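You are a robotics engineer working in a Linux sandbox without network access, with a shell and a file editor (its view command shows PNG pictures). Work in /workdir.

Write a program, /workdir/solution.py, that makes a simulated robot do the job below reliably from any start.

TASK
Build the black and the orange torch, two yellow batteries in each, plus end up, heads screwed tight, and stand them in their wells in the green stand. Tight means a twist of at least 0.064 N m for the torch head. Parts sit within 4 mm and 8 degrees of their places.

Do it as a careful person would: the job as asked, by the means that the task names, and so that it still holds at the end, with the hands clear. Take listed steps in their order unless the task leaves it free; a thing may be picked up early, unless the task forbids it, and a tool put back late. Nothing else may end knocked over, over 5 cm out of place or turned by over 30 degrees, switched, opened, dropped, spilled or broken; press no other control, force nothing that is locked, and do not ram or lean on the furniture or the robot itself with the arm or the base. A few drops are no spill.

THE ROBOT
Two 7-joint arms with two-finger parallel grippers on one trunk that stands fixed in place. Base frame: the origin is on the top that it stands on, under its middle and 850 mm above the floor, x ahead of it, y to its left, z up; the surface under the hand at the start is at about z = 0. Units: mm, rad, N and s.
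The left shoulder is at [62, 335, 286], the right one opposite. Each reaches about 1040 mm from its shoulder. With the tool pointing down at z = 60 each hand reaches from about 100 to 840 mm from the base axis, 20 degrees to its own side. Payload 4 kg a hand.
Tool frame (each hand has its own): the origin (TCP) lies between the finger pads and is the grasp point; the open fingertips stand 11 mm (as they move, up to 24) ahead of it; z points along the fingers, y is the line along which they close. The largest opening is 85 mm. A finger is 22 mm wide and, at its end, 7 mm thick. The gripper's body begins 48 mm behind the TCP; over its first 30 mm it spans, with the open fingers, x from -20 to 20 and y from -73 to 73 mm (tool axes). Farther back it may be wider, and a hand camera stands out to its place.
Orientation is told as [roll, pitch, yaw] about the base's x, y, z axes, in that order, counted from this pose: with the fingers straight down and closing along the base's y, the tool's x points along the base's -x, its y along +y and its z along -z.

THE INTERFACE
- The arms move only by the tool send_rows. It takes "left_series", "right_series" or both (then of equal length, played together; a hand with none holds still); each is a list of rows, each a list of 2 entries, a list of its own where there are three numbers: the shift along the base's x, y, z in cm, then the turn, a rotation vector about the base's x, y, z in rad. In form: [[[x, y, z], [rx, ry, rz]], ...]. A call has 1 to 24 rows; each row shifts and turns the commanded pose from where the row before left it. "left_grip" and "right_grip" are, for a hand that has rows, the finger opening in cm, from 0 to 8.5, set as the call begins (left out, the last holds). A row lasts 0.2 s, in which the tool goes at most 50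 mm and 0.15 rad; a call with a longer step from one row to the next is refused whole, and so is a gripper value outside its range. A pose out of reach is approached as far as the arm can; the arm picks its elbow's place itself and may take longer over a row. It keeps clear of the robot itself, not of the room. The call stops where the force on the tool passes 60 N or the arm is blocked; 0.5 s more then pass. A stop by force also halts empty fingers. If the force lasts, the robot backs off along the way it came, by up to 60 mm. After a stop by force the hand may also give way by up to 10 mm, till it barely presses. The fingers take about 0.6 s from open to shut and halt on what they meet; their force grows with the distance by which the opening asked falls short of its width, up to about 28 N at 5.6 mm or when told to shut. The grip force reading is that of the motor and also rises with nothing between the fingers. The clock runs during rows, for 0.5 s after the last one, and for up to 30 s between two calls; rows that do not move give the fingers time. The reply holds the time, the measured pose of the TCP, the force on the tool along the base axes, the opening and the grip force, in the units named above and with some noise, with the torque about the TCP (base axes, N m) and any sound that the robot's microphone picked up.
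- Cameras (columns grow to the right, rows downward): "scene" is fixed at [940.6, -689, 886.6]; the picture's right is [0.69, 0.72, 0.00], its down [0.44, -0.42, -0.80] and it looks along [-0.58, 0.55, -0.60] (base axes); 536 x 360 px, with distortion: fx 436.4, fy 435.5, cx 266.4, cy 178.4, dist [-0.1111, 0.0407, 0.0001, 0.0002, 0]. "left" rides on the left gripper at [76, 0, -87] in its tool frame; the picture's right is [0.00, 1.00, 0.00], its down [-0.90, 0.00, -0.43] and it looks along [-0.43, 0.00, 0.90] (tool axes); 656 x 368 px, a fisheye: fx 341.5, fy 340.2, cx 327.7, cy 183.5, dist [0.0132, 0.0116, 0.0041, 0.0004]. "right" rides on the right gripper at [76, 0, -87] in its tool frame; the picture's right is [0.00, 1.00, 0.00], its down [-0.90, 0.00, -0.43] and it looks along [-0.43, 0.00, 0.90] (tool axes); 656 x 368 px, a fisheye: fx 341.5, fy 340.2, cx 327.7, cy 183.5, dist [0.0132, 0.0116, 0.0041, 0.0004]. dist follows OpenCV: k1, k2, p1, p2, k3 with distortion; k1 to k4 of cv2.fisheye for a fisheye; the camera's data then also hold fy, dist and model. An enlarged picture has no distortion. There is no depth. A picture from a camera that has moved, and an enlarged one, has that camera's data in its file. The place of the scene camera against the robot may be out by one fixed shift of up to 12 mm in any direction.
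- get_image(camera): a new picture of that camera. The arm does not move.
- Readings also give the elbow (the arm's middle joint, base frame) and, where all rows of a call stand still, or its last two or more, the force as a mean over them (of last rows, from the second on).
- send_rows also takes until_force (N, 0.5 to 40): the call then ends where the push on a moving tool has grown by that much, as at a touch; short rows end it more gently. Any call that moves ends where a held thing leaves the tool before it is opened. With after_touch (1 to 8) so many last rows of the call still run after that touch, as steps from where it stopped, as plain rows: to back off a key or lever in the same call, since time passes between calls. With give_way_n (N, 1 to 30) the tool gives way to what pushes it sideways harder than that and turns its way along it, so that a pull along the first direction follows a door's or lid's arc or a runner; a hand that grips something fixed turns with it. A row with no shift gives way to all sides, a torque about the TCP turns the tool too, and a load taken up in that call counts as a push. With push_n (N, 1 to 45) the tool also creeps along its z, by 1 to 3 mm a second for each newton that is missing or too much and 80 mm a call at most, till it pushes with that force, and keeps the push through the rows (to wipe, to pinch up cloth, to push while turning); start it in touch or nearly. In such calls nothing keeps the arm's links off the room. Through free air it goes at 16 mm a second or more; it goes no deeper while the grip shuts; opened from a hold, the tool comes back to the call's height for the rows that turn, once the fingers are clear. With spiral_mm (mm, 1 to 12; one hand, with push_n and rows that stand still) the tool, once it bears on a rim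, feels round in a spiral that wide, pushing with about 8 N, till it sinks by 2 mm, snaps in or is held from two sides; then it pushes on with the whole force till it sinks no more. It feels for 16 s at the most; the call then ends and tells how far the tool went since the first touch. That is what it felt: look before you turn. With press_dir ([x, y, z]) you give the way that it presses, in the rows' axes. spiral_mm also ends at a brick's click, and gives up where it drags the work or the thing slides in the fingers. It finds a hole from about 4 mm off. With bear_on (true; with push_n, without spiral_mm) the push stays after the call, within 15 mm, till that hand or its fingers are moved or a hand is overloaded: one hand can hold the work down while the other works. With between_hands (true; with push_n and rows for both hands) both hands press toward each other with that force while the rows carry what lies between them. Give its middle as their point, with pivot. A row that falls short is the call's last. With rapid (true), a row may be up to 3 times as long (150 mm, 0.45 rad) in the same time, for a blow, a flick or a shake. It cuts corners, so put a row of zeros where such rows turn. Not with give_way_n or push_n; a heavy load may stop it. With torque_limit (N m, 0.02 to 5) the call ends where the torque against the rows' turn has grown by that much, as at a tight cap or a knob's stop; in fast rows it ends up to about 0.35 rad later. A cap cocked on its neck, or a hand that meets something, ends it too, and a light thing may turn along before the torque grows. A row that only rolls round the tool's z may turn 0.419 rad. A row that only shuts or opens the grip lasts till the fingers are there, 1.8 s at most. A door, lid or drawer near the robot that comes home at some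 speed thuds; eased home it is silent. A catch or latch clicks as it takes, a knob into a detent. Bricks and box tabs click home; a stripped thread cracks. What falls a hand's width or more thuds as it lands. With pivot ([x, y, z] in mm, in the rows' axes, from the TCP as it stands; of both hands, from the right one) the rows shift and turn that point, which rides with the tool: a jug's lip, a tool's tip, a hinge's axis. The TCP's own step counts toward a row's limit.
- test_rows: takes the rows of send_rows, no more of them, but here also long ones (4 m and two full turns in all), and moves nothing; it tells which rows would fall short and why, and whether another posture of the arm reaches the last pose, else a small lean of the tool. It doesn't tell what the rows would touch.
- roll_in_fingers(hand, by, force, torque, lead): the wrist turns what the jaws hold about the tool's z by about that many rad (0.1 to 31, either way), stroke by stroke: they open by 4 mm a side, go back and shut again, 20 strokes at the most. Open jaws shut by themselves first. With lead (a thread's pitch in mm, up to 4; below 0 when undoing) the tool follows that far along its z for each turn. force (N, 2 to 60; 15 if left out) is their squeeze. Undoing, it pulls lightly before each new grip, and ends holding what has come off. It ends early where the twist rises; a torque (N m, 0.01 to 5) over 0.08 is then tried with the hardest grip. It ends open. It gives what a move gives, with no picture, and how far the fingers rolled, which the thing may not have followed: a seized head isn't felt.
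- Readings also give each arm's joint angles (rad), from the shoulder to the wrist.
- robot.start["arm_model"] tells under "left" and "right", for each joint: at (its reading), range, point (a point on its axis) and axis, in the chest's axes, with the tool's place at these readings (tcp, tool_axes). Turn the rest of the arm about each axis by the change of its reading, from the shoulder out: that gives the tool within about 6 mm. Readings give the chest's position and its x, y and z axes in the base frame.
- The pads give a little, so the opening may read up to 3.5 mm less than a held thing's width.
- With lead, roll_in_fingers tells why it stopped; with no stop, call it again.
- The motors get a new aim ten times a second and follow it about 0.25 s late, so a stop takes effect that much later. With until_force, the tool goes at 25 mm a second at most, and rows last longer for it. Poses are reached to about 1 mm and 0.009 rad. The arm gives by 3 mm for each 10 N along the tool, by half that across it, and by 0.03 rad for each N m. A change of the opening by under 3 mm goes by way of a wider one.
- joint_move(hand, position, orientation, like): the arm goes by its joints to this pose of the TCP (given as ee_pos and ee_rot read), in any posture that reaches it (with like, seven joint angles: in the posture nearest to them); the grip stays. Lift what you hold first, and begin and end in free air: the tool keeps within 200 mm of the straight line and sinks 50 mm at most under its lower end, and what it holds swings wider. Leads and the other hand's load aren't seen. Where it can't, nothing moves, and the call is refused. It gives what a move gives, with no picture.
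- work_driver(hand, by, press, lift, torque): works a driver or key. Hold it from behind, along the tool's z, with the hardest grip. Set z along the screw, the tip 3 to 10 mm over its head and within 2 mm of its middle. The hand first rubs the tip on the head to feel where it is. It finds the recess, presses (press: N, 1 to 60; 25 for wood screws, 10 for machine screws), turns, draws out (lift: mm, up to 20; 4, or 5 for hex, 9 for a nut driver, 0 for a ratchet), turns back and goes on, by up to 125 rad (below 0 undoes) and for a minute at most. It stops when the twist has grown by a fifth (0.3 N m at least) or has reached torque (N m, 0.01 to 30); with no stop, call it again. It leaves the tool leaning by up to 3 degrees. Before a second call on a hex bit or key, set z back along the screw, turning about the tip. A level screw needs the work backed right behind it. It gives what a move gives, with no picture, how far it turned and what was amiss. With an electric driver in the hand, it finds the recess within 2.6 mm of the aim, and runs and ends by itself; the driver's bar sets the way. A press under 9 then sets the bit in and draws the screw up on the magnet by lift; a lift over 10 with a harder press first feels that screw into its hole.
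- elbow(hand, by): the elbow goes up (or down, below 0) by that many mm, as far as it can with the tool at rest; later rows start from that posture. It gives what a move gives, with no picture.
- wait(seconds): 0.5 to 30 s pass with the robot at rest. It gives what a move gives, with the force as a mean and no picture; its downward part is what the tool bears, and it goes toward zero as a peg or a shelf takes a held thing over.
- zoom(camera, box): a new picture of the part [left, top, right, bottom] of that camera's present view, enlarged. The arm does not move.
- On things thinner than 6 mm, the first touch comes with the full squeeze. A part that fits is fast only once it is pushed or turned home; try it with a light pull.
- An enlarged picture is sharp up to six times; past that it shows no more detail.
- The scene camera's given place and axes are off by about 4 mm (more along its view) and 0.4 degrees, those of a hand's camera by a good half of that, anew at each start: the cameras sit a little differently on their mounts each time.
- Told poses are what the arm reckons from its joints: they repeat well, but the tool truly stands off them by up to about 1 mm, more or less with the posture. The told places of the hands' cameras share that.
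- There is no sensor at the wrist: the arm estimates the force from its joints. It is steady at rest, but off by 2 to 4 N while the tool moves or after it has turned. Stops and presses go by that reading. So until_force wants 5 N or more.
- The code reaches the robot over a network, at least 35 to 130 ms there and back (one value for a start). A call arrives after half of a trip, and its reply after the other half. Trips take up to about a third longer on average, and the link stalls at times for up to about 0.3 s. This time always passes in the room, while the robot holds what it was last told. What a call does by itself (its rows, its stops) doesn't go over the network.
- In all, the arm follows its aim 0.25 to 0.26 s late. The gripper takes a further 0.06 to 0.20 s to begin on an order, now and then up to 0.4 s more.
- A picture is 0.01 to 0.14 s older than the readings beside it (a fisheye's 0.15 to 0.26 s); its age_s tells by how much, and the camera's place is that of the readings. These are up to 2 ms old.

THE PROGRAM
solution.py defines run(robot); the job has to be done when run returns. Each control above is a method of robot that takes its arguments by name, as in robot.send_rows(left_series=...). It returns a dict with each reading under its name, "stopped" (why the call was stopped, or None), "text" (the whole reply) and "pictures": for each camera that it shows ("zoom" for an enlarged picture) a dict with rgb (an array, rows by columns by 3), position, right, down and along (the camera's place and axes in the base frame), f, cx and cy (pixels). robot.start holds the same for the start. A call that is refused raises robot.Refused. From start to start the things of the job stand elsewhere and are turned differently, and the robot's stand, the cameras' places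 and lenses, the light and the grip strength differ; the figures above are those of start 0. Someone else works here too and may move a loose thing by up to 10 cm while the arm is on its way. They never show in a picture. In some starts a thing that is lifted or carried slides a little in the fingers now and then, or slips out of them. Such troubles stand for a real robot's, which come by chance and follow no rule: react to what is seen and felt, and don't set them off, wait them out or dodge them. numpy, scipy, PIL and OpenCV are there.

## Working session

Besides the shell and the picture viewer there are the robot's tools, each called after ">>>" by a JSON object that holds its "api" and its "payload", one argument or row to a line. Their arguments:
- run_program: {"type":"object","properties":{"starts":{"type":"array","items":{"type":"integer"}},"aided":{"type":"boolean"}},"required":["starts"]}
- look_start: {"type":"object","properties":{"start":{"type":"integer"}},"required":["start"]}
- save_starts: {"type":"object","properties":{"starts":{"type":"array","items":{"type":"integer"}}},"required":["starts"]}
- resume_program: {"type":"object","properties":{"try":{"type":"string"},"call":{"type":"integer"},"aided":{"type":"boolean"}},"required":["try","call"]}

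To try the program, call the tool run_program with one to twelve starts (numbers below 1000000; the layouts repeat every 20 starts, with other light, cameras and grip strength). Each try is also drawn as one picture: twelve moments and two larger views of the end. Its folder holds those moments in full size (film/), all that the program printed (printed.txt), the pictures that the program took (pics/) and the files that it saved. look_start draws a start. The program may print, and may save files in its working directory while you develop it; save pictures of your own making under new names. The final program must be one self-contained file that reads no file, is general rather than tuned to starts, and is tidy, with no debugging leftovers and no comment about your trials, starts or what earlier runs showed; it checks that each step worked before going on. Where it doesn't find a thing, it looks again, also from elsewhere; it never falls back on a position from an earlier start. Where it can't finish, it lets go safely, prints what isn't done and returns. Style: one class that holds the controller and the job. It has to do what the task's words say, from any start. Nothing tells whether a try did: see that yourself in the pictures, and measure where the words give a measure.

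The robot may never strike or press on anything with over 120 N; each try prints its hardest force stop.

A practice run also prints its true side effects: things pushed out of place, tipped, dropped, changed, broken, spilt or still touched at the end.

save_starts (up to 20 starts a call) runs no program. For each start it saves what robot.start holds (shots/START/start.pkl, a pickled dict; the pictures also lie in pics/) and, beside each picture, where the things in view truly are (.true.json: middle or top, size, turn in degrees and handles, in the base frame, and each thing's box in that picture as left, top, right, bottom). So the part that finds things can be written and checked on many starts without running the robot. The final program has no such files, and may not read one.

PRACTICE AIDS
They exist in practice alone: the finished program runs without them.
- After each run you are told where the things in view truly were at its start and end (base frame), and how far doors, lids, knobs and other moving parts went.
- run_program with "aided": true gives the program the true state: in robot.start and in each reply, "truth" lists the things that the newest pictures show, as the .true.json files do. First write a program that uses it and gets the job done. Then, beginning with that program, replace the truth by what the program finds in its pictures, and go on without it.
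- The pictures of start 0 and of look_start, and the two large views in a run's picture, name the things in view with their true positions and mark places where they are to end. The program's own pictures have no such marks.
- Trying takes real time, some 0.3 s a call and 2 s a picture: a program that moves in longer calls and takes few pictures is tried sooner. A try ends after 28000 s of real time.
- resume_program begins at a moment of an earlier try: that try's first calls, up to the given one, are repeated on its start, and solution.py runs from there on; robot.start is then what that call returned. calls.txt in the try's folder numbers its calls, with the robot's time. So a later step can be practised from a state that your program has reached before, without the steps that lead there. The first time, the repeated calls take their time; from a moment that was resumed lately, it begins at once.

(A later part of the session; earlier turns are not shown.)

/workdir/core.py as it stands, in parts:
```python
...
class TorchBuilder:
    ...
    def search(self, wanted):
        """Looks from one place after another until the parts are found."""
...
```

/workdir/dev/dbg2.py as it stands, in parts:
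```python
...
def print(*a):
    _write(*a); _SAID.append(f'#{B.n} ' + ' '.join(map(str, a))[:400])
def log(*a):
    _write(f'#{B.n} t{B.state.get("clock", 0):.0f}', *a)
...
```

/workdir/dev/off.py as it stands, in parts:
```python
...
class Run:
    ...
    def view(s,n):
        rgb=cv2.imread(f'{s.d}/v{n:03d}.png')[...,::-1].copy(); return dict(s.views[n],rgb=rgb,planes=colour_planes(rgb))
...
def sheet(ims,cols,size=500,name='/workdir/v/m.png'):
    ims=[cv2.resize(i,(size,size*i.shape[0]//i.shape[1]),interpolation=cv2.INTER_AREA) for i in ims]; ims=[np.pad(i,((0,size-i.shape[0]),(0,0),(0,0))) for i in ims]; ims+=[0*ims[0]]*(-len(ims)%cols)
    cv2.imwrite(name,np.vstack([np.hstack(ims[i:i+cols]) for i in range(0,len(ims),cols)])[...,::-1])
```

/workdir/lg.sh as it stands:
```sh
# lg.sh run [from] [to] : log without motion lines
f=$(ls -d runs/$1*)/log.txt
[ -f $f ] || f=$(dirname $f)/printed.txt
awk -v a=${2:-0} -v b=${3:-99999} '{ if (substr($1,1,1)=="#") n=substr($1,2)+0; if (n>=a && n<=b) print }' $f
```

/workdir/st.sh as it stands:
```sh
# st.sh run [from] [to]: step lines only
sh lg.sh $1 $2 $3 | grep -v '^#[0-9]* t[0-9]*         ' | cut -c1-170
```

```bash
cd /workdir; sh st.sh 017_start55 | grep -n "mount_barrel orange" ; n=$(sh st.sh 017_start55 | grep "mount_barrel orange" | sed 's/#\([0-9]*\).*/\1/'); sh lg.sh 017_start55 $n $((n+40)) | cut -c1-230
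```

```text
234:#223 t327 mount_barrel orange
#223 t327       fit black lens top [ 444.68 -183.35  147.93] axis [0. 0. 1.] share 0.90 n 152
#223 t327     = True
#223 t327    = True
#223 t327 mount_barrel orange
#223 t327  bring <orange barrel [ 268.97 -154.86  122.  ] [-0.  0.  1.]> <seat tube [391.6  265.43 208.09]> .
#223 t327   pick <orange barrel [ 268.97 -154.86  122.  ] [-0.  0.  1.]> <seat tube [391.6  265.43 208.09]>
#223 t327    plan_grasp <orange barrel [ 268.97 -154.86  122.  ] [-0.  0.  1.]> <seat tube [391.6  265.43 208.09]>
#223 t327     = <grasp left [ 268.97 -154.86  122.26] z[ 0. -0. -1.] x[-0.71 -0.71  0.  ] o53.0 True>
#224 t328         send l n1 p[444.3, -185.1, 217.1] F[0.0, 0.9, 0.2] w53.0 g0.0 e7 q {'left_grip': 5.3} 
#225 t330         send l n6 p[268.6, -154.2, 191.9] F[0.8, 0.9, 0.5] w53.0 g0.2 e4 q[1.2, 0.6, 0.1, 1.4, -0.0, 1.1, 1.2]  
#225 t330    examine left <orange barrel [ 268.97 -154.86  122.  ] [-0.  0.  1.]>
#226 t330       fit orange barrel top [ 262.72 -159.01  121.9 ] axis [-0. -0.  1.] share 1.00 n 215
#226 t330       fit orange barrel top [ 262.57 -159.26   -0.12] axis [ 0.  0. -1.] share 0.96 n 123
#226 t330     key [ 0.09  1.   -0.  ]
#226 t330    plan_grasp <orange barrel [ 262.69 -159.04  122.  ] [-0.  0.  1.]> <seat tube [391.6  265.43 208.09]>
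#226 t330     = <grasp left [ 262.69 -159.04  122.27] z[ 0. -0. -1.] x[-0.71 -0.71  0.  ] o53.0 True>
#227 t331         send l n2 p[262.6, -159.9, 153.7] F[1.8, 3.3, -0.2] w53.0 g0.1 e7 q  
#228 t332         send l n1 p[262.0, -158.7, 154.9] F[1.5, 2.2, 0.5] w53.0 g0.1 e8 q  
#229 t333         send l n1 p[263.0, -158.6, 154.8] F[1.8, 2.0, 0.8] w53.0 g0.2 e7 q  
#230 t333         send l n1 p[262.8, -158.7, 154.8] F[1.9, 1.6, -1.1] w53.0 g0.0 e8 q  
#231 t336         send l n9 p[262.7, -159.6, 121.8] F[0.2, -1.0, 0.8] w53.0 g0.1 e7 q[1.2, 0.7, 0.1, 1.5, -0.1, 1.0, 1.2] {'until_force': 7} 
#231 t336    take left <orange barrel [ 262.69 -159.04  122.  ] [-0.  0.  1.]> <orange barrel [ 262.69 -159.04  122.  ] [-0.  0.  1.]>
#232 t337         send l n1 p[262.8, -158.4, 122.1] F[-0.7, 0.8, 0.6] w32.3 g35.4 e7 q {'left_grip': 0.0} 
#232 t337     = True
#233 t338         send l n3 p[262.6, -158.8, 157.9] F[-0.3, -1.8, -0.7] w32.3 g35.6 e6 q  
#233 t338   insert left <seat tube [391.6  265.43 208.09]>
#234 t341         send l n10 p[301.5, 11.7, 306.3] F[0.1, -2.5, 0.6] w32.3 g36.0 e17 q[1.1, 0.3, 0.3, 1.6, -0.1, 1.4, 0.9]  
#235 t343         send l n10 p[361.1, 273.9, 366.4] F[0.6, -2.3, -0.2] w32.0 g35.6 e6 q[0.8, 0.0, 0.6, 1.6, 0.1, 1.6, 0.3]  
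#236 t346         join l n0 p[361.1, 273.6, 366.2] F[1.4, -0.8, 1.4] w32.0 g36.0 e2 q[0.4, 0.1, 0.1, 1.6, 0.1, 1.6, 0.3]  
#236 t346    gauge left
#237 t346       fit orange barrel top [360.76 273.71 366.37] axis [ 0.07 -0.12  0.99] share 1.00 n 141
#237 t346     = True
#237 t346     hold <orange barrel [-0.36  0.07 -0.13] [ 0.01  0.   -1.  ]> [-0.79  0.62 -0.  ]
#238 t346       fit tube top [392.24 265.32 208.09] axis [ 0.07 -0.12  0.99] share 0.91 n 150
#239 t347         send l n3 p[403.4, 247.5, 356.4] F[-1.1, -0.5, -1.0] w32.0 g35.9 e2 q  
#240 t348         send l n1 p[400.7, 250.2, 334.7] F[-0.4, 0.5, -0.9] w32.0 g36.1 e2 q  
#241 t348         send l n1 p[401.9, 249.9, 335.0] F[-0.3, 0.1, -1.4] w32.0 g35.6 e2 q  
#241 t348    lower left <seat tube [392.23 265.33 208.03]> 95.00
#242 t350         send l n24 p[401.7, 250.3, 327.5] F[0.5, -1.1, 2.7] w32.0 g35.6 e2 q[0.4, 0.2, 0.1, 1.6, 0.1, 1.5, 0.2] {'until_force': 5} STOP stopped in row 6 (left hand): the force on the tool changed by as much as was asked;
#243 t351         send l n24 p[401.6, 250.2, 327.5] F[0.7, 1.3, 0.9] w32.0 g35.6 e2 q[0.4, 0.2, 0.1, 1.6, 0.1, 1.5, 0.2] {'until_force': 5} STOP stopped in row 3 (left hand): the force on the tool changed by as much as was asked; 
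#243 t351     = 1.09
#243 t351    feel_in left <seat tube [392.23 265.33 208.03]>
#244 t364         send l n3 p[398.2, 257.6, 266.2] F[-1.1, 0.2, 1.0] w32.0 g35.3 e3 q {'push_n': 4, 'spiral_mm': 4} 
#244 t364         >> ['the left tool went since the first touch: [-3.6, 7.4, -61.3]']
#244 t364    lower left <seat tube [392.23 265.33 208.03]> 95.00
#245 t366         send l n17 p[397.4, 257.6, 261.9] F[1.7, -1.6, 0.5] w32.0 g35.5 e3 q[0.4, 0.2, 0.1, 1.8, 0.1, 1.3, 0.2] {'until_force': 5} STOP stopped in row 5 (left hand): the force on the tool changed by as much as was asked;
#246 t367         send l n14 p[397.4, 257.7, 261.9] F[-1.7, 2.9, 0.5] w32.0 g35.7 e3 q[0.4, 0.2, 0.1, 1.8, 0.1, 1.3, 0.2] {'until_force': 5} STOP stopped in row 3 (left hand): the force on the tool changed by as much as was asked;
#247 t368         send l n14 p[397.4, 257.7, 261.9] F[0.1, -0.6, 1.6] w32.0 g36.2 e3 q[0.4, 0.2, 0.1, 1.8, 0.1, 1.3, 0.2] {'until_force': 5} STOP stopped in row 3 (left hand): the force on the tool changed by as much as was asked;
#247 t368     = 67.23
#247 t368    feel_in left <seat tube [392.23 265.33 208.03]>
#248 t375         send l n3 p[394.9, 262.3, 229.9] F[1.4, 1.9, 2.1] w32.0 g36.3 e4 q {'push_n': 4, 'spiral_mm': 4} STOP stopped in row 3 (left hand): it sank and bears again, or is held from two sides; the commanded pose is now th
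#248 t375         >> ['the left tool went since the first touch: [-2.5, 4.6, -32.0]', 'heard: click']
#249 t376         send l n1 p[394.9, 262.3, 229.8] F[1.3, 1.9, 1.8] w49.3 g0.0 e4 q {'left_grip': 4.9} 
#250 t378         send l n3 p[398.4, 256.7, 274.8] F[0.0, -1.6, -2.1] w49.3 g0.1 e2 q  
#250 t378   sits <orange barrel [ 262.69 -159.04  122.  ] [-0.  0.  1.]> <seat tube [392.23 265.33 208.03]> 108.00
#250 t378    confirm <orange barrel [393.22 263.65 221.89] [ 0.07 -0.12  0.99]>
#251 t379         send l n4 p[400.5, 261.5, 289.5] F[1.5, -0.2, -2.7] w49.3 g0.1 e2 q[0.3, 0.1, 0.2, 1.8, -0.0, 1.2, 0.0]  
#252 t379       fit orange rim top [393.62 263.26 221.84] axis [ 0.07 -0.12  0.99] share 1.00 n 106
#252 t379     = True
#252 t379    = True
#252 t379 load_batteries orange
#252 t379  bring <yellow battery [ 334.04 -102.99   50.  ] [-0.  0.  1.]> <seat orange rim [393.61 263.26 221.82]> .
#252 t379   pick <yellow battery [ 334.04 -102.99   50.  ] [-0.  0.  1.]> <seat orange rim [393.61 263.26 221.82]>
#252 t379    plan_grasp <yellow battery [ 334.04 -102.99   50.  ] [-0.  0.  1.]> <seat orange rim [393.61 263.26 221.82]>
#252 t379     = <grasp left [ 334.04 -102.99   51.  ] z[ 0. -0. -1.] x[ 0.5  -0.87  0.  ] o46.0 True>
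#253 t380         send l n1 p[400.4, 261.3, 289.4] F[-0.4, -0.2, -1.6] w45.9 g0.2 e2 q {'left_grip': 4.6} 
#254 t383         send l n11 p[334.2, -103.3, 121.4] F[-0.2, -1.8, -2.4] w45.9 g0.0 e28 q[0.9, 0.7, -0.1, 1.5, 0.1, 1.0, -0.0]  
#254 t383    examine left <yellow battery [ 334.04 -102.99   50.  ] [-0.  0.  1.]>
#255 t383       fit yellow battery top [ 331.35 -109.94   50.03] axis [-0.  0.  1.] share 0.93 n 137
#255 t383       fit yellow battery top [ 332.5  -111.55   -0.01] axis [ 0. -0. -1.] share 0.77 n 70
#255 t383     key None
#255 t383    plan_grasp <yellow battery [ 331.34 -109.94   50.  ] [-0.  0.  1.]> <seat orange rim [393.61 263.26 221.82]>
#255 t383     = <grasp left [ 331.34 -109.93   51.  ] z[ 0. -0. -1.] x[ 0.5  -0.87  0.  ] o46.0 True>
#256 t384         send l n2 p[331.9, -109.9, 82.6] F[0.6, 0.6, -1.0] w45.9 g0.0 e28 q  
#257 t385         send l n1 p[330.5, -109.5, 82.5] F[0.9, 1.2, 0.9] w45.9 g0.0 e28 q  
#258 t386         send l n1 p[331.3, -109.9, 83.1] F[1.3, -1.7, 0.9] w45.9 g0.2 e30 q  
#259 t388         send l n9 p[331.8, -109.8, 49.8] F[-2.2, 2.7, 3.1] w45.9 g0.0 e30 q[0.9, 0.8, -0.1, 1.6, 0.1, 0.8, -0.1] {'until_force': 7} 
#259 t388    take left <yellow battery [ 331.34 -109.94   50.  ] [-0.  0.  1.]> <yellow battery [ 331.34 -109.94   50.  ] [-0.  0.  1.]>
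#260 t390         send l n1 p[331.1, -109.7, 50.8] F[-1.4, 2.6, -0.7] w25.8 g35.9 e29 q {'left_grip': 0.0} 
#260 t390     = True
#261 t391         send l n3 p[331.3, -109.5, 86.1] F[0.5, 2.0, -3.3] w25.8 g36.2 e29 q  
#261 t391   insert left <seat orange rim [393.61 263.26 221.82]>
#262 t393         send l n8 p[350.2, 43.3, 219.6] F[-2.0, 1.2, -0.8] w25.8 g35.4 e16 q[0.7, 0.4, -0.1, 1.7, 0.0, 1.1, -0.0]  
#263 t396         send l n8 p[375.2, 260.1, 309.3] F[-1.6, -0.6, -3.4] w25.8 g35.6 e1 q[0.4, 0.1, 0.1, 1.7, 0.1, 1.4, -0.1]  
#263 t396    gauge left
```

```bash
cd /workdir && sh lg.sh 017_start64 183 232 | cut -c1-230
```

```text
#183 t273         send r n1 p[165.5, -126.1, 123.9] F[-0.7, -0.5, -0.3] w32.9 g43.1 e26 q {'right_grip': 0.0} 
#183 t273     = True
#184 t274         send r n3 p[165.4, -126.7, 159.4] F[0.1, 0.3, -0.9] w32.9 g43.0 e22 q  
#184 t274   insert right <seat tube [391.28 215.59 208.51]>
#185 t277         send r n9 p[217.5, -40.2, 263.2] F[-0.9, -0.4, -0.5] w32.9 g42.9 e9 q[1.1, 0.1, -0.1, 1.9, 0.1, 1.2, -0.2]  
#186 t279         send r n9 p[287.9, 71.1, 368.7] F[-1.5, -1.1, -1.0] w32.9 g42.7 e5 q[1.1, 0.3, 0.1, 1.3, -0.2, 1.4, -1.1]  
#187 t282         send r n9 p[395.5, 219.7, 367.8] F[-1.2, -1.3, -0.2] w32.9 g43.0 e21 q[1.0, 0.7, 0.3, 0.8, -0.5, 1.5, -2.1]  
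#187 t282    gauge right
#188 t282       fit orange barrel top [395.77 219.38 366.76] axis [ 0.06 -0.13  0.99] share 0.81 n 147
#188 t282     = True
#188 t282     hold <orange barrel [ 0.75 -0.2   0.8 ] [-0.26  0.01 -0.97]> [-0.73  0.65  0.2 ]
#189 t282       fit tube top [392.25 214.38 208.23] axis [ 0.07 -0.12  0.99] share 0.88 n 135
#190 t284         send r n7 p[402.6, 196.7, 358.6] F[-1.2, -0.5, -2.3] w32.9 g42.9 e1 q[0.8, 0.9, 0.1, 0.4, -0.5, 1.9, -1.4]  
#191 t285         send r n1 p[400.6, 198.8, 336.1] F[-1.6, 0.1, -1.2] w32.9 g42.8 e4 q  
#192 t285         send r n1 p[400.9, 198.6, 335.6] F[-1.3, -0.9, -1.5] w32.9 g42.9 e4 q  
#193 t286         send r n1 p[401.4, 199.7, 336.8] F[-1.2, -0.9, -2.0] w32.9 g42.9 e3 q  
#193 t286    lower right <seat tube [392.26 214.36 208.29]> 95.00
#194 t288         send r n24 p[400.2, 200.5, 324.5] F[-0.1, 0.1, 0.7] w32.9 g42.6 e4 q[0.8, 0.9, 0.1, 0.6, -0.5, 1.8, -1.4] {'until_force': 5} STOP stopped in row 9 (right hand): the force on the tool changed by as much as was ask
#195 t294         send r n24 p[397.3, 205.9, 277.3] F[-0.7, 2.1, 0.9] w32.9 g42.6 e7 q[0.9, 0.8, 0.1, 0.7, -0.5, 1.6, -1.3] {'until_force': 5} 
#196 t296         send r n21 p[396.3, 207.6, 263.7] F[-2.3, 0.6, 0.1] w32.9 g42.8 e6 q[0.9, 0.8, 0.1, 0.8, -0.5, 1.6, -1.3] {'until_force': 5} STOP stopped in row 10 (right hand): the force on the tool changed by as much as was as
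#197 t298         send r n14 p[396.3, 207.6, 263.7] F[-1.9, 1.4, 1.7] w32.9 g43.0 e6 q[0.9, 0.8, 0.1, 0.8, -0.5, 1.6, -1.3] {'until_force': 5} STOP stopped in row 4 (right hand): the force on the tool changed by as much as was ask
#198 t299         send r n15 p[396.3, 207.6, 263.7] F[-0.4, 1.6, 2.9] w32.9 g43.2 e6 q[0.9, 0.8, 0.1, 0.8, -0.5, 1.6, -1.3] {'until_force': 5} STOP stopped in row 4 (right hand): the force on the tool changed by as much as was ask
#198 t299     = 67.00
#198 t299    feel_in right <seat tube [392.26 214.36 208.29]>
#199 t309         send r n3 p[393.9, 212.5, 256.2] F[1.3, -0.1, -0.5] w32.9 g42.4 e7 q {'push_n': 4, 'spiral_mm': 4} STOP stopped in row 3 (right hand): it sank and bears again, or is held from two sides; the commanded pose is now
#199 t309         >> ['the right tool went since the first touch: [-2.5, 4.9, -7.5]']
#199 t309    lower right <seat tube [392.26 214.36 208.29]> 95.00
#200 t310         send r n10 p[393.5, 213.0, 251.1] F[0.9, -0.1, 1.0] w32.9 g42.2 e6 q[0.9, 0.9, 0.1, 0.7, -0.4, 1.6, -1.3] {'until_force': 5} STOP stopped in row 5 (right hand): the force on the tool changed by as much as was ask
#200 t310         >> ['heard: click']
#201 t312         send r n8 p[393.5, 213.0, 251.1] F[-0.1, -0.3, 1.2] w32.9 g43.4 e6 q[0.9, 0.9, 0.1, 0.7, -0.4, 1.6, -1.3] {'until_force': 5} STOP stopped in row 4 (right hand): the force on the tool changed by as much as was ask
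#202 t313         send r n8 p[393.5, 213.0, 251.0] F[0.2, -0.4, 1.5] w32.9 g43.3 e7 q[0.9, 0.9, 0.1, 0.7, -0.4, 1.6, -1.3] {'until_force': 5} STOP stopped in row 4 (right hand): the force on the tool changed by as much as was aske
#202 t313     = 80.33
#202 t313    feel_in right <seat tube [392.26 214.36 208.29]>
#203 t330         send r n3 p[392.7, 213.4, 251.2] F[5.4, -6.8, 2.0] w32.9 g42.7 e7 q {'push_n': 4, 'spiral_mm': 4} 
#203 t330         >> ['the right tool went since the first touch: [-0.7, 0.5, 0.1]']
#203 t330    lower right <seat tube [392.26 214.36 208.29]> 95.00
#204 t332         send r n8 p[393.1, 213.2, 251.1] F[0.0, 0.6, 2.6] w32.9 g42.5 e6 q[0.9, 0.9, 0.1, 0.7, -0.4, 1.6, -1.3] {'until_force': 5} STOP stopped in row 4 (right hand): the force on the tool changed by as much as was asked
#204 t332     = 80.06
#205 t334         send r n10 p[400.6, 200.7, 358.4] F[0.5, -0.8, -0.4] w32.9 g43.3 e3 q[0.9, 1.0, 0.1, 0.2, -0.4, 2.0, -1.5]  
the orange barrel did not go into the tube
#205 t334   set_down right <seat tube [392.26 214.36 208.29]>
#205 t334    plan_grasp <orange barrel [510. 210. 122.] [0. 0. 1.]> <seat tube [392.26 214.36 208.29]>
#205 t334     = <grasp right [510.   210.   124.32] z[-0.07  0.25 -0.97] x[ 0.25 -0.93 -0.26] o53.0 True>
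#206 t337         send r n9 p[388.3, 37.5, 322.3] F[0.2, -0.5, -0.1] w32.9 g42.9 e21 q[0.8, 0.4, 0.2, 1.3, -0.4, 1.4, -1.8]  
#207 t339         send r n9 p[509.2, 211.3, 161.7] F[0.3, -1.6, 0.4] w32.9 g42.7 e30 q[0.9, 1.0, 0.3, 0.8, -0.5, 1.2, -2.1]  
#207 t339    gauge right
#208 t339       fit orange barrel top [509.36 211.04 159.78] axis [ 0.   -0.05  1.  ] share 0.93 n 150
#208 t339     = True
#208 t339     hold <orange barrel [ 0.76 -0.15  1.78] [-0.22  0.01 -0.98]> [-0.73  0.65  0.2 ]
#209 t340         send r n2 p[508.9, 210.3, 152.2] F[0.4, -0.2, 1.2] w32.9 g42.8 e32 q  
#210 t341         send r n1 p[510.3, 210.3, 131.7] F[-0.3, 0.2, -0.5] w32.9 g42.4 e31 q  
#211 t342         send r n1 p[510.2, 210.3, 131.7] F[-0.2, 0.4, -0.1] w32.9 g42.8 e31 q  
#211 t342    lower right <seat None [510. 210.   0.]> 4
#212 t344         send r n6 p[510.2, 210.4, 123.5] F[0.2, -1.4, 0.3] w32.9 g43.1 e31 q[0.9, 1.0, 0.3, 0.8, -0.5, 1.2, -2.1] {'until_force': 5} STOP stopped in row 6 (right hand): the force on the tool changed by as much as was ask
#212 t344     = 0.41
#213 t345         send r n1 p[510.2, 210.4, 123.4] F[0.2, -1.5, -0.1] w53.6 g0.0 e31 q {'right_grip': 5.3} 
#214 t346         send r n3 p[510.6, 209.3, 167.6] F[1.0, -0.9, 0.1] w53.3 g0.0 e30 q  
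#214 t346   pick <orange barrel [510.12 209.92 122.  ] [0. 0. 1.]> <seat tube [392.26 214.36 208.29]>
#214 t346    plan_grasp <orange barrel [510.12 209.92 122.  ] [0. 0. 1.]> <seat tube [392.26 214.36 208.29]>
#214 t346     = <grasp right [510.12 209.92 124.32] z[ 0.22  0.13 -0.97] x[0.84 0.48 0.26] o53.0 True>
#215 t348         send r n9 p[521.7, 217.3, 182.5] F[0.2, -1.2, 0.8] w53.6 g0.0 e14 q[0.9, 0.9, 0.2, 0.8, -0.2, 1.2, -1.2]  
#216 t350         send r n8 p[531.1, 221.9, 194.3] F[0.3, -1.2, 1.4] w53.3 g0.1 e2 q[0.9, 0.9, 0.1, 0.8, 0.0, 1.2, -0.4]  
#216 t350    examine right <orange barrel [510.12 209.92 122.  ] [0. 0. 1.]>
#217 t350       fit orange barrel top [510.01 210.07 121.91] axis [0. 0. 1.] share 0.99 n 216
#217 t350       fit orange barrel top [510.16 210.15  -0.12] axis [-0. -0. -1.] share 0.98 n 124
#217 t350     key [-1.    0.05  0.  ]
#217 t350    plan_grasp <orange barrel [510.05 210.09 122.  ] [0. 0. 1.]> <seat tube [392.26 214.36 208.29]>
#217 t350     = <grasp right [510.05 210.09 124.32] z[ 0.22  0.13 -0.97] x[0.84 0.48 0.26] o53.0 True>
#218 t353         send r n3 p[510.0, 209.6, 155.8] F[0.4, -0.2, 1.8] w53.3 g0.1 e3 q  
#219 t354         send r n1 p[510.4, 210.4, 156.4] F[-0.4, -0.2, 1.6] w53.6 g0.1 e3 q  
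#220 t354         send r n1 p[509.9, 211.0, 156.9] F[-0.2, -0.5, 1.6] w53.6 g0.1 e3 q  
#221 t355         send r n1 p[510.7, 209.2, 156.2] F[-0.2, -0.5, 1.9] w53.3 g0.1 e2 q  
#222 t357         send r n8 p[509.1, 210.5, 124.5] F[1.6, 0.2, -0.7] w53.3 g0.1 e4 q[0.9, 0.9, 0.1, 1.0, 0.1, 1.0, -0.4] {'until_force': 7} 
#222 t357    take right <orange barrel [510.05 210.09 122.  ] [0. 0. 1.]> <orange barrel [510.05 210.09 122.  ] [0. 0. 1.]>
#223 t359         send r n1 p[509.2, 210.6, 124.8] F[1.9, 0.3, -0.7] w32.9 g43.1 e4 q {'right_grip': 0.0} 
#223 t359     = True
#224 t360         send r n3 p[509.9, 210.5, 160.0] F[1.3, -0.1, -1.3] w32.9 g42.8 e3 q  
#224 t360   insert right <seat tube [392.26 214.36 208.29]>
#225 t362         send r n9 p[388.7, 41.5, 326.8] F[1.7, -0.6, -1.3] w32.9 g42.3 e5 q[0.8, 0.3, 0.0, 1.5, -0.0, 1.1, -0.4]  
#226 t365         send r n8 p[361.3, 169.3, 369.7] F[0.9, -0.6, 0.2] w32.9 g42.3 e10 q[1.0, 0.4, -0.0, 1.2, -0.0, 1.2, -0.3]  
#226 t365    gauge right
#227 t365       fit orange barrel top [360.82 169.6  365.93] axis [ 0.07 -0.12  0.99] share 0.96 n 162
#227 t365     = True
#227 t365     hold <orange barrel [-1.22 -0.01  3.61] [ 0.26 -0.01 -0.97]> [-0.8  -0.56 -0.21]
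#228 t365       fit tube top [391.55 215.54 208.47] axis [ 0.07 -0.12  0.99] share 0.91 n 175
#229 t367         send r n3 p[402.8, 196.1, 361.8] F[0.6, -0.3, -1.2] w32.9 g43.1 e10 q  
#230 t368         send r n1 p[401.2, 200.6, 338.6] F[1.0, 0.1, -0.3] w32.9 g42.4 e11 q  
#231 t369         send r n1 p[401.5, 200.5, 338.3] F[1.0, -0.7, -0.2] w32.9 g43.0 e11 q  
#232 t369         send r n1 p[400.8, 199.9, 338.1] F[0.8, -1.1, -0.1] w32.9 g42.4 e11 q  
#232 t369    lower right <seat tube [391.55 215.54 208.48]> 95.00
```

```bash
cd /workdir/dev && cat > t11.py <<'EOF'
from off import *
import os,re
for d in sorted(glob.glob('/workdir/runs/017_*')+glob.glob('/workdir/runs/014_*')):
    k=os.path.basename(d); r=Run(k); L=open(d+'/log.txt' if os.path.exists(d+'/log.txt') else d+'/printed.txt').read().split('\n')
    idx=[i for i,l in enumerate(L) if 'lower' in l and 'seat tube' in l]
    if not idx: continue
    n0=int(L[idx[0]].split()[0][1:])
    res=[re.search(r'= (\S+)',l).group(1) for i in idx for l in [next(x for x in L[i:] if re.search(r'^#\d+ t\d+\s+= ',x))]]
    print(k,'n',n0,'lower',res)
    for n in sorted(r.truths):
        if n0-8<=n<=n0+16:
            T=r.truths[n]; T=T['things'] if isinstance(T,dict) else T
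            s=[(t['name'][:12],t.get('centre'),t.get('turn'),t.get('tilt')) for t in T if (t['name']=='torch barrel' and t['centre'][2]>150) or t['name']=='orange torch switch']
            if s: print('   ',n,s)
EOF
python3 t11.py | cut -c1-220
```

```text
014_start40 n 209 lower ['96.38']
    204 [('torch barrel', [375.0, 323.0, 305.0], None, 8), ('orange torch', [358.0, 317.0, 324.0], None, None)]
    205 [('torch barrel', [375.0, 323.0, 305.0], None, 8)]
    216 [('torch barrel', [338.0, 270.0, 162.0], None, 8), ('orange torch', [321.0, 265.0, 181.0], None, None)]
    219 [('torch barrel', [338.0, 270.0, 162.0], None, 8)]
014_start42 n 165 lower ['93.01']
    161 [('torch barrel', [376.0, 174.0, 306.0], None, 8), ('orange torch', [359.0, 169.0, 325.0], None, None)]
    162 [('torch barrel', [376.0, 174.0, 306.0], None, 8), ('orange torch', [359.0, 169.0, 325.0], None, None)]
    172 [('torch barrel', [388.0, 120.0, 162.0], None, 8), ('orange torch', [371.0, 115.0, 181.0], None, None)]
    175 [('torch barrel', [388.0, 120.0, 162.0], None, 8)]
014_start43 n 173 lower ['95.39']
    169 [('torch barrel', [321.0, 210.0, 305.0], None, 8), ('orange torch', [304.0, 205.0, 324.0], None, None)]
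    170 [('torch barrel', [321.0, 210.0, 305.0], None, 8), ('orange torch', [304.0, 205.0, 324.0], None, None)]
    180 [('torch barrel', [339.0, 270.0, 162.0], None, 8), ('orange torch', [321.0, 265.0, 181.0], None, None)]
    183 [('torch barrel', [339.0, 270.0, 162.0], None, 8)]
014_start44 n 171 lower ['26.75', '38.29', '25.97', '26.11', '25.87', '2.31', '38.19']
    166 [('torch barrel', [343.0, 153.0, 307.0], None, 172), ('orange torch', [342.0, 136.0, 287.0], None, None)]
    167 [('torch barrel', [343.0, 153.0, 307.0], None, 172), ('orange torch', [342.0, 136.0, 287.0], None, None)]
    176 [('torch barrel', [330.0, 172.0, 307.0], None, 172), ('orange torch', [323.0, 157.0, 287.0], None, None)]
    177 [('torch barrel', [330.0, 173.0, 307.0], None, 172), ('orange torch', [323.0, 157.0, 288.0], None, None)]
    186 [('orange torch', [502.0, 193.0, 81.0], None, None)]
014_start47 n 169 lower ['67.30', '1.47', '94.38']
    166 [('torch barrel', [398.0, 154.0, 306.0], None, 8), ('orange torch', [380.0, 149.0, 325.0], None, None)]
    167 [('torch barrel', [398.0, 154.0, 306.0], None, 8), ('orange torch', [380.0, 149.0, 324.0], None, None)]
    175 [('torch barrel', [397.0, 153.0, 307.0], None, 8), ('orange torch', [379.0, 148.0, 325.0], None, None)]
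    176 [('torch barrel', [397.0, 153.0, 307.0], None, 8), ('orange torch', [379.0, 148.0, 325.0], None, None)]
014_start51 n 197 lower ['27.06', '27.04', '25.43', '25.73', '26.52', '26.48']
    192 [('torch barrel', [275.0, 258.0, 307.0], None, 172), ('orange torch', [292.0, 262.0, 288.0], None, None)]
    193 [('torch barrel', [275.0, 258.0, 307.0], None, 172), ('orange torch', [292.0, 262.0, 288.0], None, None)]
    202 [('torch barrel', [274.0, 261.0, 308.0], None, 172), ('orange torch', [291.0, 267.0, 289.0], None, None)]
    203 [('torch barrel', [274.0, 261.0, 308.0], None, 172), ('orange torch', [292.0, 266.0, 289.0], None, None)]
    212 [('orange torch', [470.0, 275.0, 82.0], None, None)]
017_start53 n 188 lower ['67.77']
    184 [('torch barrel', [422.0, 208.0, 307.0], None, 8), ('orange torch', [404.0, 203.0, 326.0], None, None)]
    185 [('torch barrel', [422.0, 208.0, 307.0], None, 8)]
    198 [('torch barrel', [388.0, 220.0, 162.0], None, 8), ('orange torch', [371.0, 215.0, 181.0], None, None)]
017_start54 n 188 lower ['6.64', '54.65']
    185 [('torch barrel', [372.0, 209.0, 306.0], None, 8), ('orange torch', [355.0, 203.0, 325.0], None, None)]
    186 [('torch barrel', [372.0, 208.0, 306.0], None, 8)]
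    198 [('torch barrel', [338.0, 219.0, 162.0], None, 8), ('orange torch', [320.0, 215.0, 181.0], None, None)]
017_start55 n 241 lower ['1.09', '67.23']
    237 [('torch barrel', [355.0, 281.0, 306.0], None, 8), ('orange torch', [338.0, 275.0, 325.0], None, None)]
    238 [('torch barrel', [355.0, 281.0, 306.0], None, 8), ('orange torch', [338.0, 275.0, 325.0], None, None)]
    252 [('torch barrel', [389.0, 270.0, 162.0], None, 8), ('orange torch', [372.0, 263.0, 188.0], None, None)]
    255 [('torch barrel', [389.0, 270.0, 162.0], None, 8)]
017_start56 n 194 lower ['92.51']
    191 [('torch barrel', [419.0, 140.0, 306.0], None, 8), ('orange torch', [402.0, 135.0, 325.0], None, None)]
    192 [('torch barrel', [419.0, 140.0, 306.0], None, 8)]
    201 [('torch barrel', [388.0, 170.0, 162.0], None, 8), ('orange torch', [371.0, 164.0, 181.0], None, None)]
    204 [('torch barrel', [388.0, 170.0, 162.0], None, 8)]
017_start58 n 189 lower ['3.23', '93.25']
    185 [('torch barrel', [424.0, 210.0, 306.0], None, 8), ('orange torch', [407.0, 204.0, 325.0], None, None)]
    186 [('torch barrel', [424.0, 209.0, 307.0], None, 8), ('orange torch', [407.0, 204.0, 325.0], None, None)]
    198 [('torch barrel', [389.0, 220.0, 162.0], None, 8), ('orange torch', [371.0, 215.0, 181.0], None, None)]
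    202 [('torch barrel', [389.0, 220.0, 162.0], None, 8), ('orange torch', [371.0, 215.0, 181.0], None, None)]
017_start59 n 189 lower ['96.90']
    186 [('torch barrel', [300.0, 240.0, 307.0], None, 7), ('orange torch', [283.0, 235.0, 326.0], None, None)]
    187 [('torch barrel', [300.0, 240.0, 307.0], None, 7), ('orange torch', [283.0, 235.0, 326.0], None, None)]
    196 [('torch barrel', [338.0, 270.0, 162.0], None, 8), ('orange torch', [321.0, 264.0, 181.0], None, None)]
    199 [('torch barrel', [338.0, 270.0, 162.0], None, 8)]
017_start61 n 180 lower ['95.98']
    176 [('torch barrel', [423.0, 147.0, 305.0], None, 8), ('orange torch', [406.0, 142.0, 324.0], None, None)]
    177 [('torch barrel', [423.0, 147.0, 305.0], None, 8)]
    187 [('torch barrel', [388.0, 171.0, 162.0], None, 8), ('orange torch', [371.0, 166.0, 181.0], None, None)]
    192 [('torch barrel', [388.0, 171.0, 162.0], None, 8)]
017_start64 n 193 lower ['67.00', '80.33', '80.06', '53.69']
    188 [('torch barrel', [391.0, 227.0, 306.0], None, 8), ('orange torch', [373.0, 222.0, 325.0], None, None)]
    189 [('torch barrel', [391.0, 227.0, 307.0], None, 8), ('orange torch', [373.0, 222.0, 325.0], None, None)]
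    208 [('orange torch', [489.0, 213.0, 125.0], None, None)]
017_start65 n 189 lower ['96.53']
    184 [('torch barrel', [332.0, 233.0, 307.0], None, 8), ('orange torch', [315.0, 228.0, 326.0], None, None)]
    185 [('torch barrel', [332.0, 233.0, 307.0], None, 8), ('orange torch', [315.0, 228.0, 326.0], None, None)]
    196 [('torch barrel', [337.0, 270.0, 162.0], None, 8), ('orange torch', [319.0, 265.0, 181.0], None, None)]
    199 [('torch barrel', [337.0, 270.0, 162.0], None, 8)]
```

```bash
cd /workdir/dev && cat > t12.py <<'EOF'
from off import *
r=Run('017_start55'); 
T=r.truths[237]; T=T['things'] if isinstance(T,dict) else T
for t in T:
    if 'barrel' in t['name'] or 'switch' in t['name'] or 'tube' in t['name']: print(t)
ims=[r.view(n)['rgb'] for n in (237,238,252)]
r=Run('017_start64'); ims+=[r.view(n)['rgb'] for n in (188,189,208)]
sheet(ims,3,600)
EOF
python3 t12.py; cd ..; for k in 53 54; do sh lg.sh 017_start$k 186 198 | cut -c1-250; done; sh lg.sh 017_start64 232 242 | cut -c1-250
```

```text
{'name': 'torch barrel', 'centre': [444.0, -183.0, 67.0], 'size': [33.0, 34.0, 122.0], 'yaw': -121.0, 'tilt': 0, 'foot_top_z': [6.0, 128.0]}
{'name': 'torch barrel', 'centre': [355.0, 281.0, 306.0], 'size': [33.0, 34.0, 122.0], 'yaw': -78.0, 'tilt': 8, 'foot_top_z': [243.0, 369.0]}
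{'name': 'orange torch switch', 'centre': [338.0, 275.0, 325.0], 'handles': [[336.0, 275.0, 325.0]], 'moves': 'slides', 'axis': [0.07, -0.12, 0.99], 'now': -0.0, 'shut_open': [0.0, 7.0]}
#186 t318         send r n2 p[401.2, 196.7, 360.5] F[2.2, -2.4, -0.7] w32.8 g38.4 e8 q  
#187 t319         send r n1 p[398.6, 199.8, 338.8] F[1.8, -1.1, -1.4] w32.8 g39.0 e9 q  
#188 t320         send r n1 p[398.6, 199.8, 338.5] F[2.0, -2.7, -1.3] w32.8 g38.8 e9 q  
#188 t320    lower right <seat tube [390.99 215.51 208.28]> 95.00
#189 t325         send r n24 p[396.2, 204.6, 290.0] F[-1.5, -1.1, -0.2] w32.8 g38.7 e10 q[1.0, 0.6, -0.0, 1.1, 0.1, 1.2, 2.2] {'until_force': 5} 
#190 t328         send r n24 p[395.4, 206.9, 274.1] F[0.2, 4.2, -0.5] w32.8 g38.4 e10 q[1.0, 0.6, -0.0, 1.1, 0.1, 1.2, 2.2] {'until_force': 5} STOP stopped in row 10 (right hand): the force on the tool changed by as much as was asked; the commanded p
#191 t330         send r n18 p[395.0, 207.9, 265.5] F[-1.0, -0.8, 2.6] w32.8 g39.1 e11 q[1.0, 0.6, -0.0, 1.1, 0.1, 1.2, 2.2] {'until_force': 5} STOP stopped in row 7 (right hand): the force on the tool changed by as much as was asked; the commanded p
#192 t331         send r n14 p[394.8, 207.9, 265.4] F[2.6, 4.5, 0.2] w32.8 g38.7 e12 q[1.0, 0.6, -0.0, 1.1, 0.1, 1.2, 2.2] {'until_force': 5} STOP stopped in row 4 (right hand): the force on the tool changed by as much as was asked; the commanded pos
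#193 t333         send r n14 p[394.8, 207.8, 265.4] F[-0.5, -1.0, 2.5] w32.8 g38.4 e12 q[1.0, 0.6, -0.0, 1.1, 0.1, 1.2, 2.2] {'until_force': 5} STOP stopped in row 4 (right hand): the force on the tool changed by as much as was asked; the commanded p
#193 t333     = 67.77
#193 t333    feel_in right <seat tube [390.99 215.51 208.28]>
#194 t340         send r n3 p[391.7, 213.6, 233.3] F[-1.5, -3.0, -0.6] w32.8 g39.2 e12 q {'push_n': 4, 'spiral_mm': 4} STOP stopped in row 3 (right hand): it sank and bears again, or is held from two sides; the commanded pose is now the measured one
#194 t340         >> ['the right tool went since the first touch: [-3.2, 6.0, -32.4]']
#195 t341         send r n1 p[391.6, 213.6, 233.2] F[-2.3, -3.7, -1.2] w48.7 g0.0 e12 q {'right_grip': 4.9} 
#196 t342         send r n3 p[394.9, 208.2, 277.4] F[-2.6, -1.4, 0.7] w48.7 g0.0 e13 q  
#196 t342   sits <orange barrel [339.23 -96.06 122.  ] [0. 0. 1.]> <seat tube [390.99 215.51 208.28]> 108.00
#196 t342    confirm <orange barrel [391.98 213.83 222.15] [ 0.07 -0.12  0.99]>
#197 t343         send r n3 p[411.7, 200.1, 310.8] F[-1.9, -3.0, -0.3] w48.7 g0.1 e11 q  
#198 t343       fit orange rim top [393.34 213.64 221.98] axis [ 0.07 -0.12  0.99] share 0.97 n 106
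#198 t343     = True
#198 t343    = True
#198 t343 load_batteries orange
#198 t343  bring <yellow battery [ 166.13 -151.27   50.  ] [-0.  0.  1.]> <seat orange rim [393.32 213.63 222.03]> .
#198 t343   pick <yellow battery [ 166.13 -151.27   50.  ] [-0.  0.  1.]> <seat orange rim [393.32 213.63 222.03]>
#198 t343    plan_grasp <yellow battery [ 166.13 -151.27   50.  ] [-0.  0.  1.]> <seat orange rim [393.32 213.63 222.03]>
#198 t343     = <grasp left [ 166.13 -151.27   51.  ] z[ 0. -0. -1.] x[-0.97  0.26 -0.  ] o46.0 True>
#186 t297       fit tube top [341.46 214.85 208.16] axis [ 0.07 -0.12  0.99] share 0.93 n 135
#187 t298         send r n2 p[351.7, 195.5, 360.1] F[-1.8, -2.4, 0.9] w32.9 g31.4 e7 q  
#188 t299         send r n1 p[349.8, 199.4, 338.2] F[-2.2, -1.2, 1.5] w32.9 g30.4 e7 q  
#188 t299    lower right <seat tube [341.46 214.85 208.17]> 95.00
#189 t301         send r n24 p[349.2, 199.9, 329.9] F[0.9, -0.3, 1.9] w32.9 g30.5 e8 q[1.1, 0.6, -0.0, 1.0, 0.1, 1.3, 2.1] {'until_force': 5} STOP stopped in row 6 (right hand): the force on the tool changed by as much as was asked; the commanded pos
#190 t303         send r n24 p[349.5, 200.9, 325.7] F[-0.8, -1.2, -0.1] w32.9 g30.3 e8 q[1.1, 0.6, -0.0, 1.0, 0.1, 1.3, 2.1] {'until_force': 5} STOP stopped in row 5 (right hand): the force on the tool changed by as much as was asked; the commanded p
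#191 t304         send r n24 p[349.5, 200.5, 325.6] F[-0.2, -0.4, 0.7] w32.9 g31.2 e9 q[1.1, 0.6, -0.0, 1.0, 0.1, 1.3, 2.1] {'until_force': 5} STOP stopped in row 4 (right hand): the force on the tool changed by as much as was asked; the commanded po
#191 t304     = 6.64
#191 t304    feel_in right <seat tube [341.46 214.85 208.17]>
#192 t314         send r n3 p[347.5, 203.9, 278.7] F[1.1, -1.7, 1.6] w32.9 g30.9 e11 q {'push_n': 4, 'spiral_mm': 4} STOP stopped in row 3 (right hand): it sank and bears again, or is held from two sides; the commanded pose is now the measured one
#192 t314         >> ['the right tool went since the first touch: [-2.2, 3.3, -47.3]']
#192 t314    lower right <seat tube [341.46 214.85 208.17]> 95.00
#193 t315         send r n21 p[347.3, 203.5, 277.6] F[0.3, 0.4, -0.3] w32.9 g30.7 e11 q[1.1, 0.6, -0.0, 1.2, 0.1, 1.1, 2.0] {'until_force': 5} STOP stopped in row 4 (right hand): the force on the tool changed by as much as was asked; the commanded po
#193 t315     = 54.65
#193 t315    feel_in right <seat tube [341.46 214.85 208.17]>
#194 t330         send r n3 p[342.7, 211.7, 232.1] F[0.6, 0.7, -0.3] w32.9 g30.9 e12 q {'push_n': 4, 'spiral_mm': 4} STOP stopped in row 3 (right hand): it sank and bears again, or is held from two sides; the commanded pose is now the measured one
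#194 t330         >> ['the right tool went since the first touch: [-1.6, 2.4, -3.5]']
#195 t331         send r n1 p[342.7, 211.7, 231.8] F[0.8, 1.4, -1.2] w48.6 g0.0 e12 q {'right_grip': 4.9} 
#196 t332         send r n3 p[346.0, 206.5, 276.4] F[-0.8, 1.7, -3.0] w48.6 g0.0 e14 q  
#196 t332   sits <orange barrel [ 251.48 -156.67  122.  ] [0. 0. 1.]> <seat tube [341.46 214.85 208.17]> 108.00
#196 t332    confirm <orange barrel [342.45 213.15 222.03] [ 0.07 -0.12  0.99]>
#197 t333         send r n3 p[363.8, 201.5, 310.1] F[-2.4, 2.2, -3.6] w48.6 g0.0 e15 q  
#198 t333       fit orange rim top [343.4  212.13 221.81] axis [ 0.07 -0.12  0.99] share 0.98 n 105
#198 t333     = True
#198 t333    = True
#198 t333 load_batteries orange
#198 t333  bring <yellow battery [111.72 -66.27  50.  ] [ 0. -0.  1.]> <seat orange rim [343.39 212.13 221.84]> .
#198 t333   pick <yellow battery [111.72 -66.27  50.  ] [ 0. -0.  1.]> <seat orange rim [343.39 212.13 221.84]>
#198 t333    plan_grasp <yellow battery [111.72 -66.27  50.  ] [ 0. -0.  1.]> <seat orange rim [343.39 212.13 221.84]>
#198 t333     = <grasp left [111.72 -66.27  51.  ] z[-0.  0. -1.] x[ 0.26 -0.97 -0.  ] o46.0 True>
#232 t369         send r n1 p[400.8, 199.9, 338.1] F[0.8, -1.1, -0.1] w32.9 g42.4 e11 q  
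#232 t369    lower right <seat tube [391.55 215.54 208.48]> 95.00
#233 t375         send r n24 p[398.4, 204.9, 293.6] F[-1.2, 2.3, 0.4] w32.9 g42.5 e12 q[0.9, 0.6, -0.1, 1.2, -0.0, 1.1, -0.2] {'until_force': 5} 
#234 t377         send r n24 p[397.5, 206.2, 282.3] F[-1.1, 0.8, -0.8] w32.9 g42.9 e12 q[0.9, 0.6, -0.1, 1.2, -0.0, 1.1, -0.2] {'until_force': 5} STOP stopped in row 9 (right hand): the force on the tool changed by as much as was asked; the commanded
#235 t379         send r n22 p[397.3, 206.5, 279.8] F[-0.6, 1.0, 0.0] w32.9 g42.9 e12 q[0.9, 0.6, -0.1, 1.2, -0.0, 1.1, -0.2] {'until_force': 5} STOP stopped in row 6 (right hand): the force on the tool changed by as much as was asked; the commanded 
#236 t380         send r n21 p[397.2, 206.5, 279.8] F[-0.2, 1.0, 3.3] w32.9 g42.6 e12 q[0.9, 0.6, -0.1, 1.2, -0.0, 1.1, -0.2] {'until_force': 5} STOP stopped in row 4 (right hand): the force on the tool changed by as much as was asked; the commanded 
#237 t382         send r n21 p[397.2, 206.5, 279.8] F[-0.7, -0.4, 0.7] w32.9 g43.6 e12 q[0.9, 0.6, -0.1, 1.2, -0.0, 1.1, -0.2] {'until_force': 5} STOP stopped in row 5 (right hand): the force on the tool changed by as much as was asked; the commanded
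#237 t382     = 53.69
#237 t382    feel_in right <seat tube [391.55 215.54 208.48]>
#238 t391         send r n3 p[392.9, 213.8, 231.9] F[-1.3, -2.0, 0.3] w32.9 g43.2 e13 q {'push_n': 4, 'spiral_mm': 4} STOP stopped in row 3 (right hand): it sank and bears again, or is held from two sides; the commanded pose is now the measured one
#238 t391         >> ['the right tool went since the first touch: [-4.1, 7.2, -47.7]']
#239 t392         send r n1 p[392.8, 213.9, 231.5] F[-0.7, -1.5, -1.5] w48.7 g0.0 e13 q {'right_grip': 4.9} 
#240 t393         send r n3 p[396.2, 208.0, 276.5] F[-0.5, 0.0, -0.7] w48.7 g0.0 e13 q  
#240 t393   sits <orange barrel [510.05 210.09 122.  ] [0. 0. 1.]> <seat tube [391.55 215.54 208.48]> 108.00
#240 t393    confirm <orange barrel [392.55 213.87 222.35] [ 0.07 -0.12  0.99]>
#241 t394         send r n3 p[404.2, 207.1, 294.2] F[0.0, -1.7, -1.5] w48.7 g0.2 e11 q  
#242 t394       fit orange rim top [393.4  213.23 222.15] axis [ 0.07 -0.12  0.99] share 0.99 n 106
#242 t394     = True
#242 t394    = True
#242 t394 load_batteries orange
#242 t394  bring <yellow battery [ 432.49 -149.64   50.  ] [-0.  0.  1.]> <seat orange rim [393.43 213.24 222.21]> .
#242 t394   pick <yellow battery [ 432.49 -149.64   50.  ] [-0.  0.  1.]> <seat orange rim [393.43 213.24 222.21]>
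#242 t394    plan_grasp <yellow battery [ 432.49 -149.64   50.  ] [-0.  0.  1.]> <seat orange rim [393.43 213.24 222.21]>
#242 t394     = <grasp right [ 432.48 -149.63   53.03] z[ 0.18 -0.18 -0.97] x[-0.68  0.68 -0.26] o46.0 True>
```

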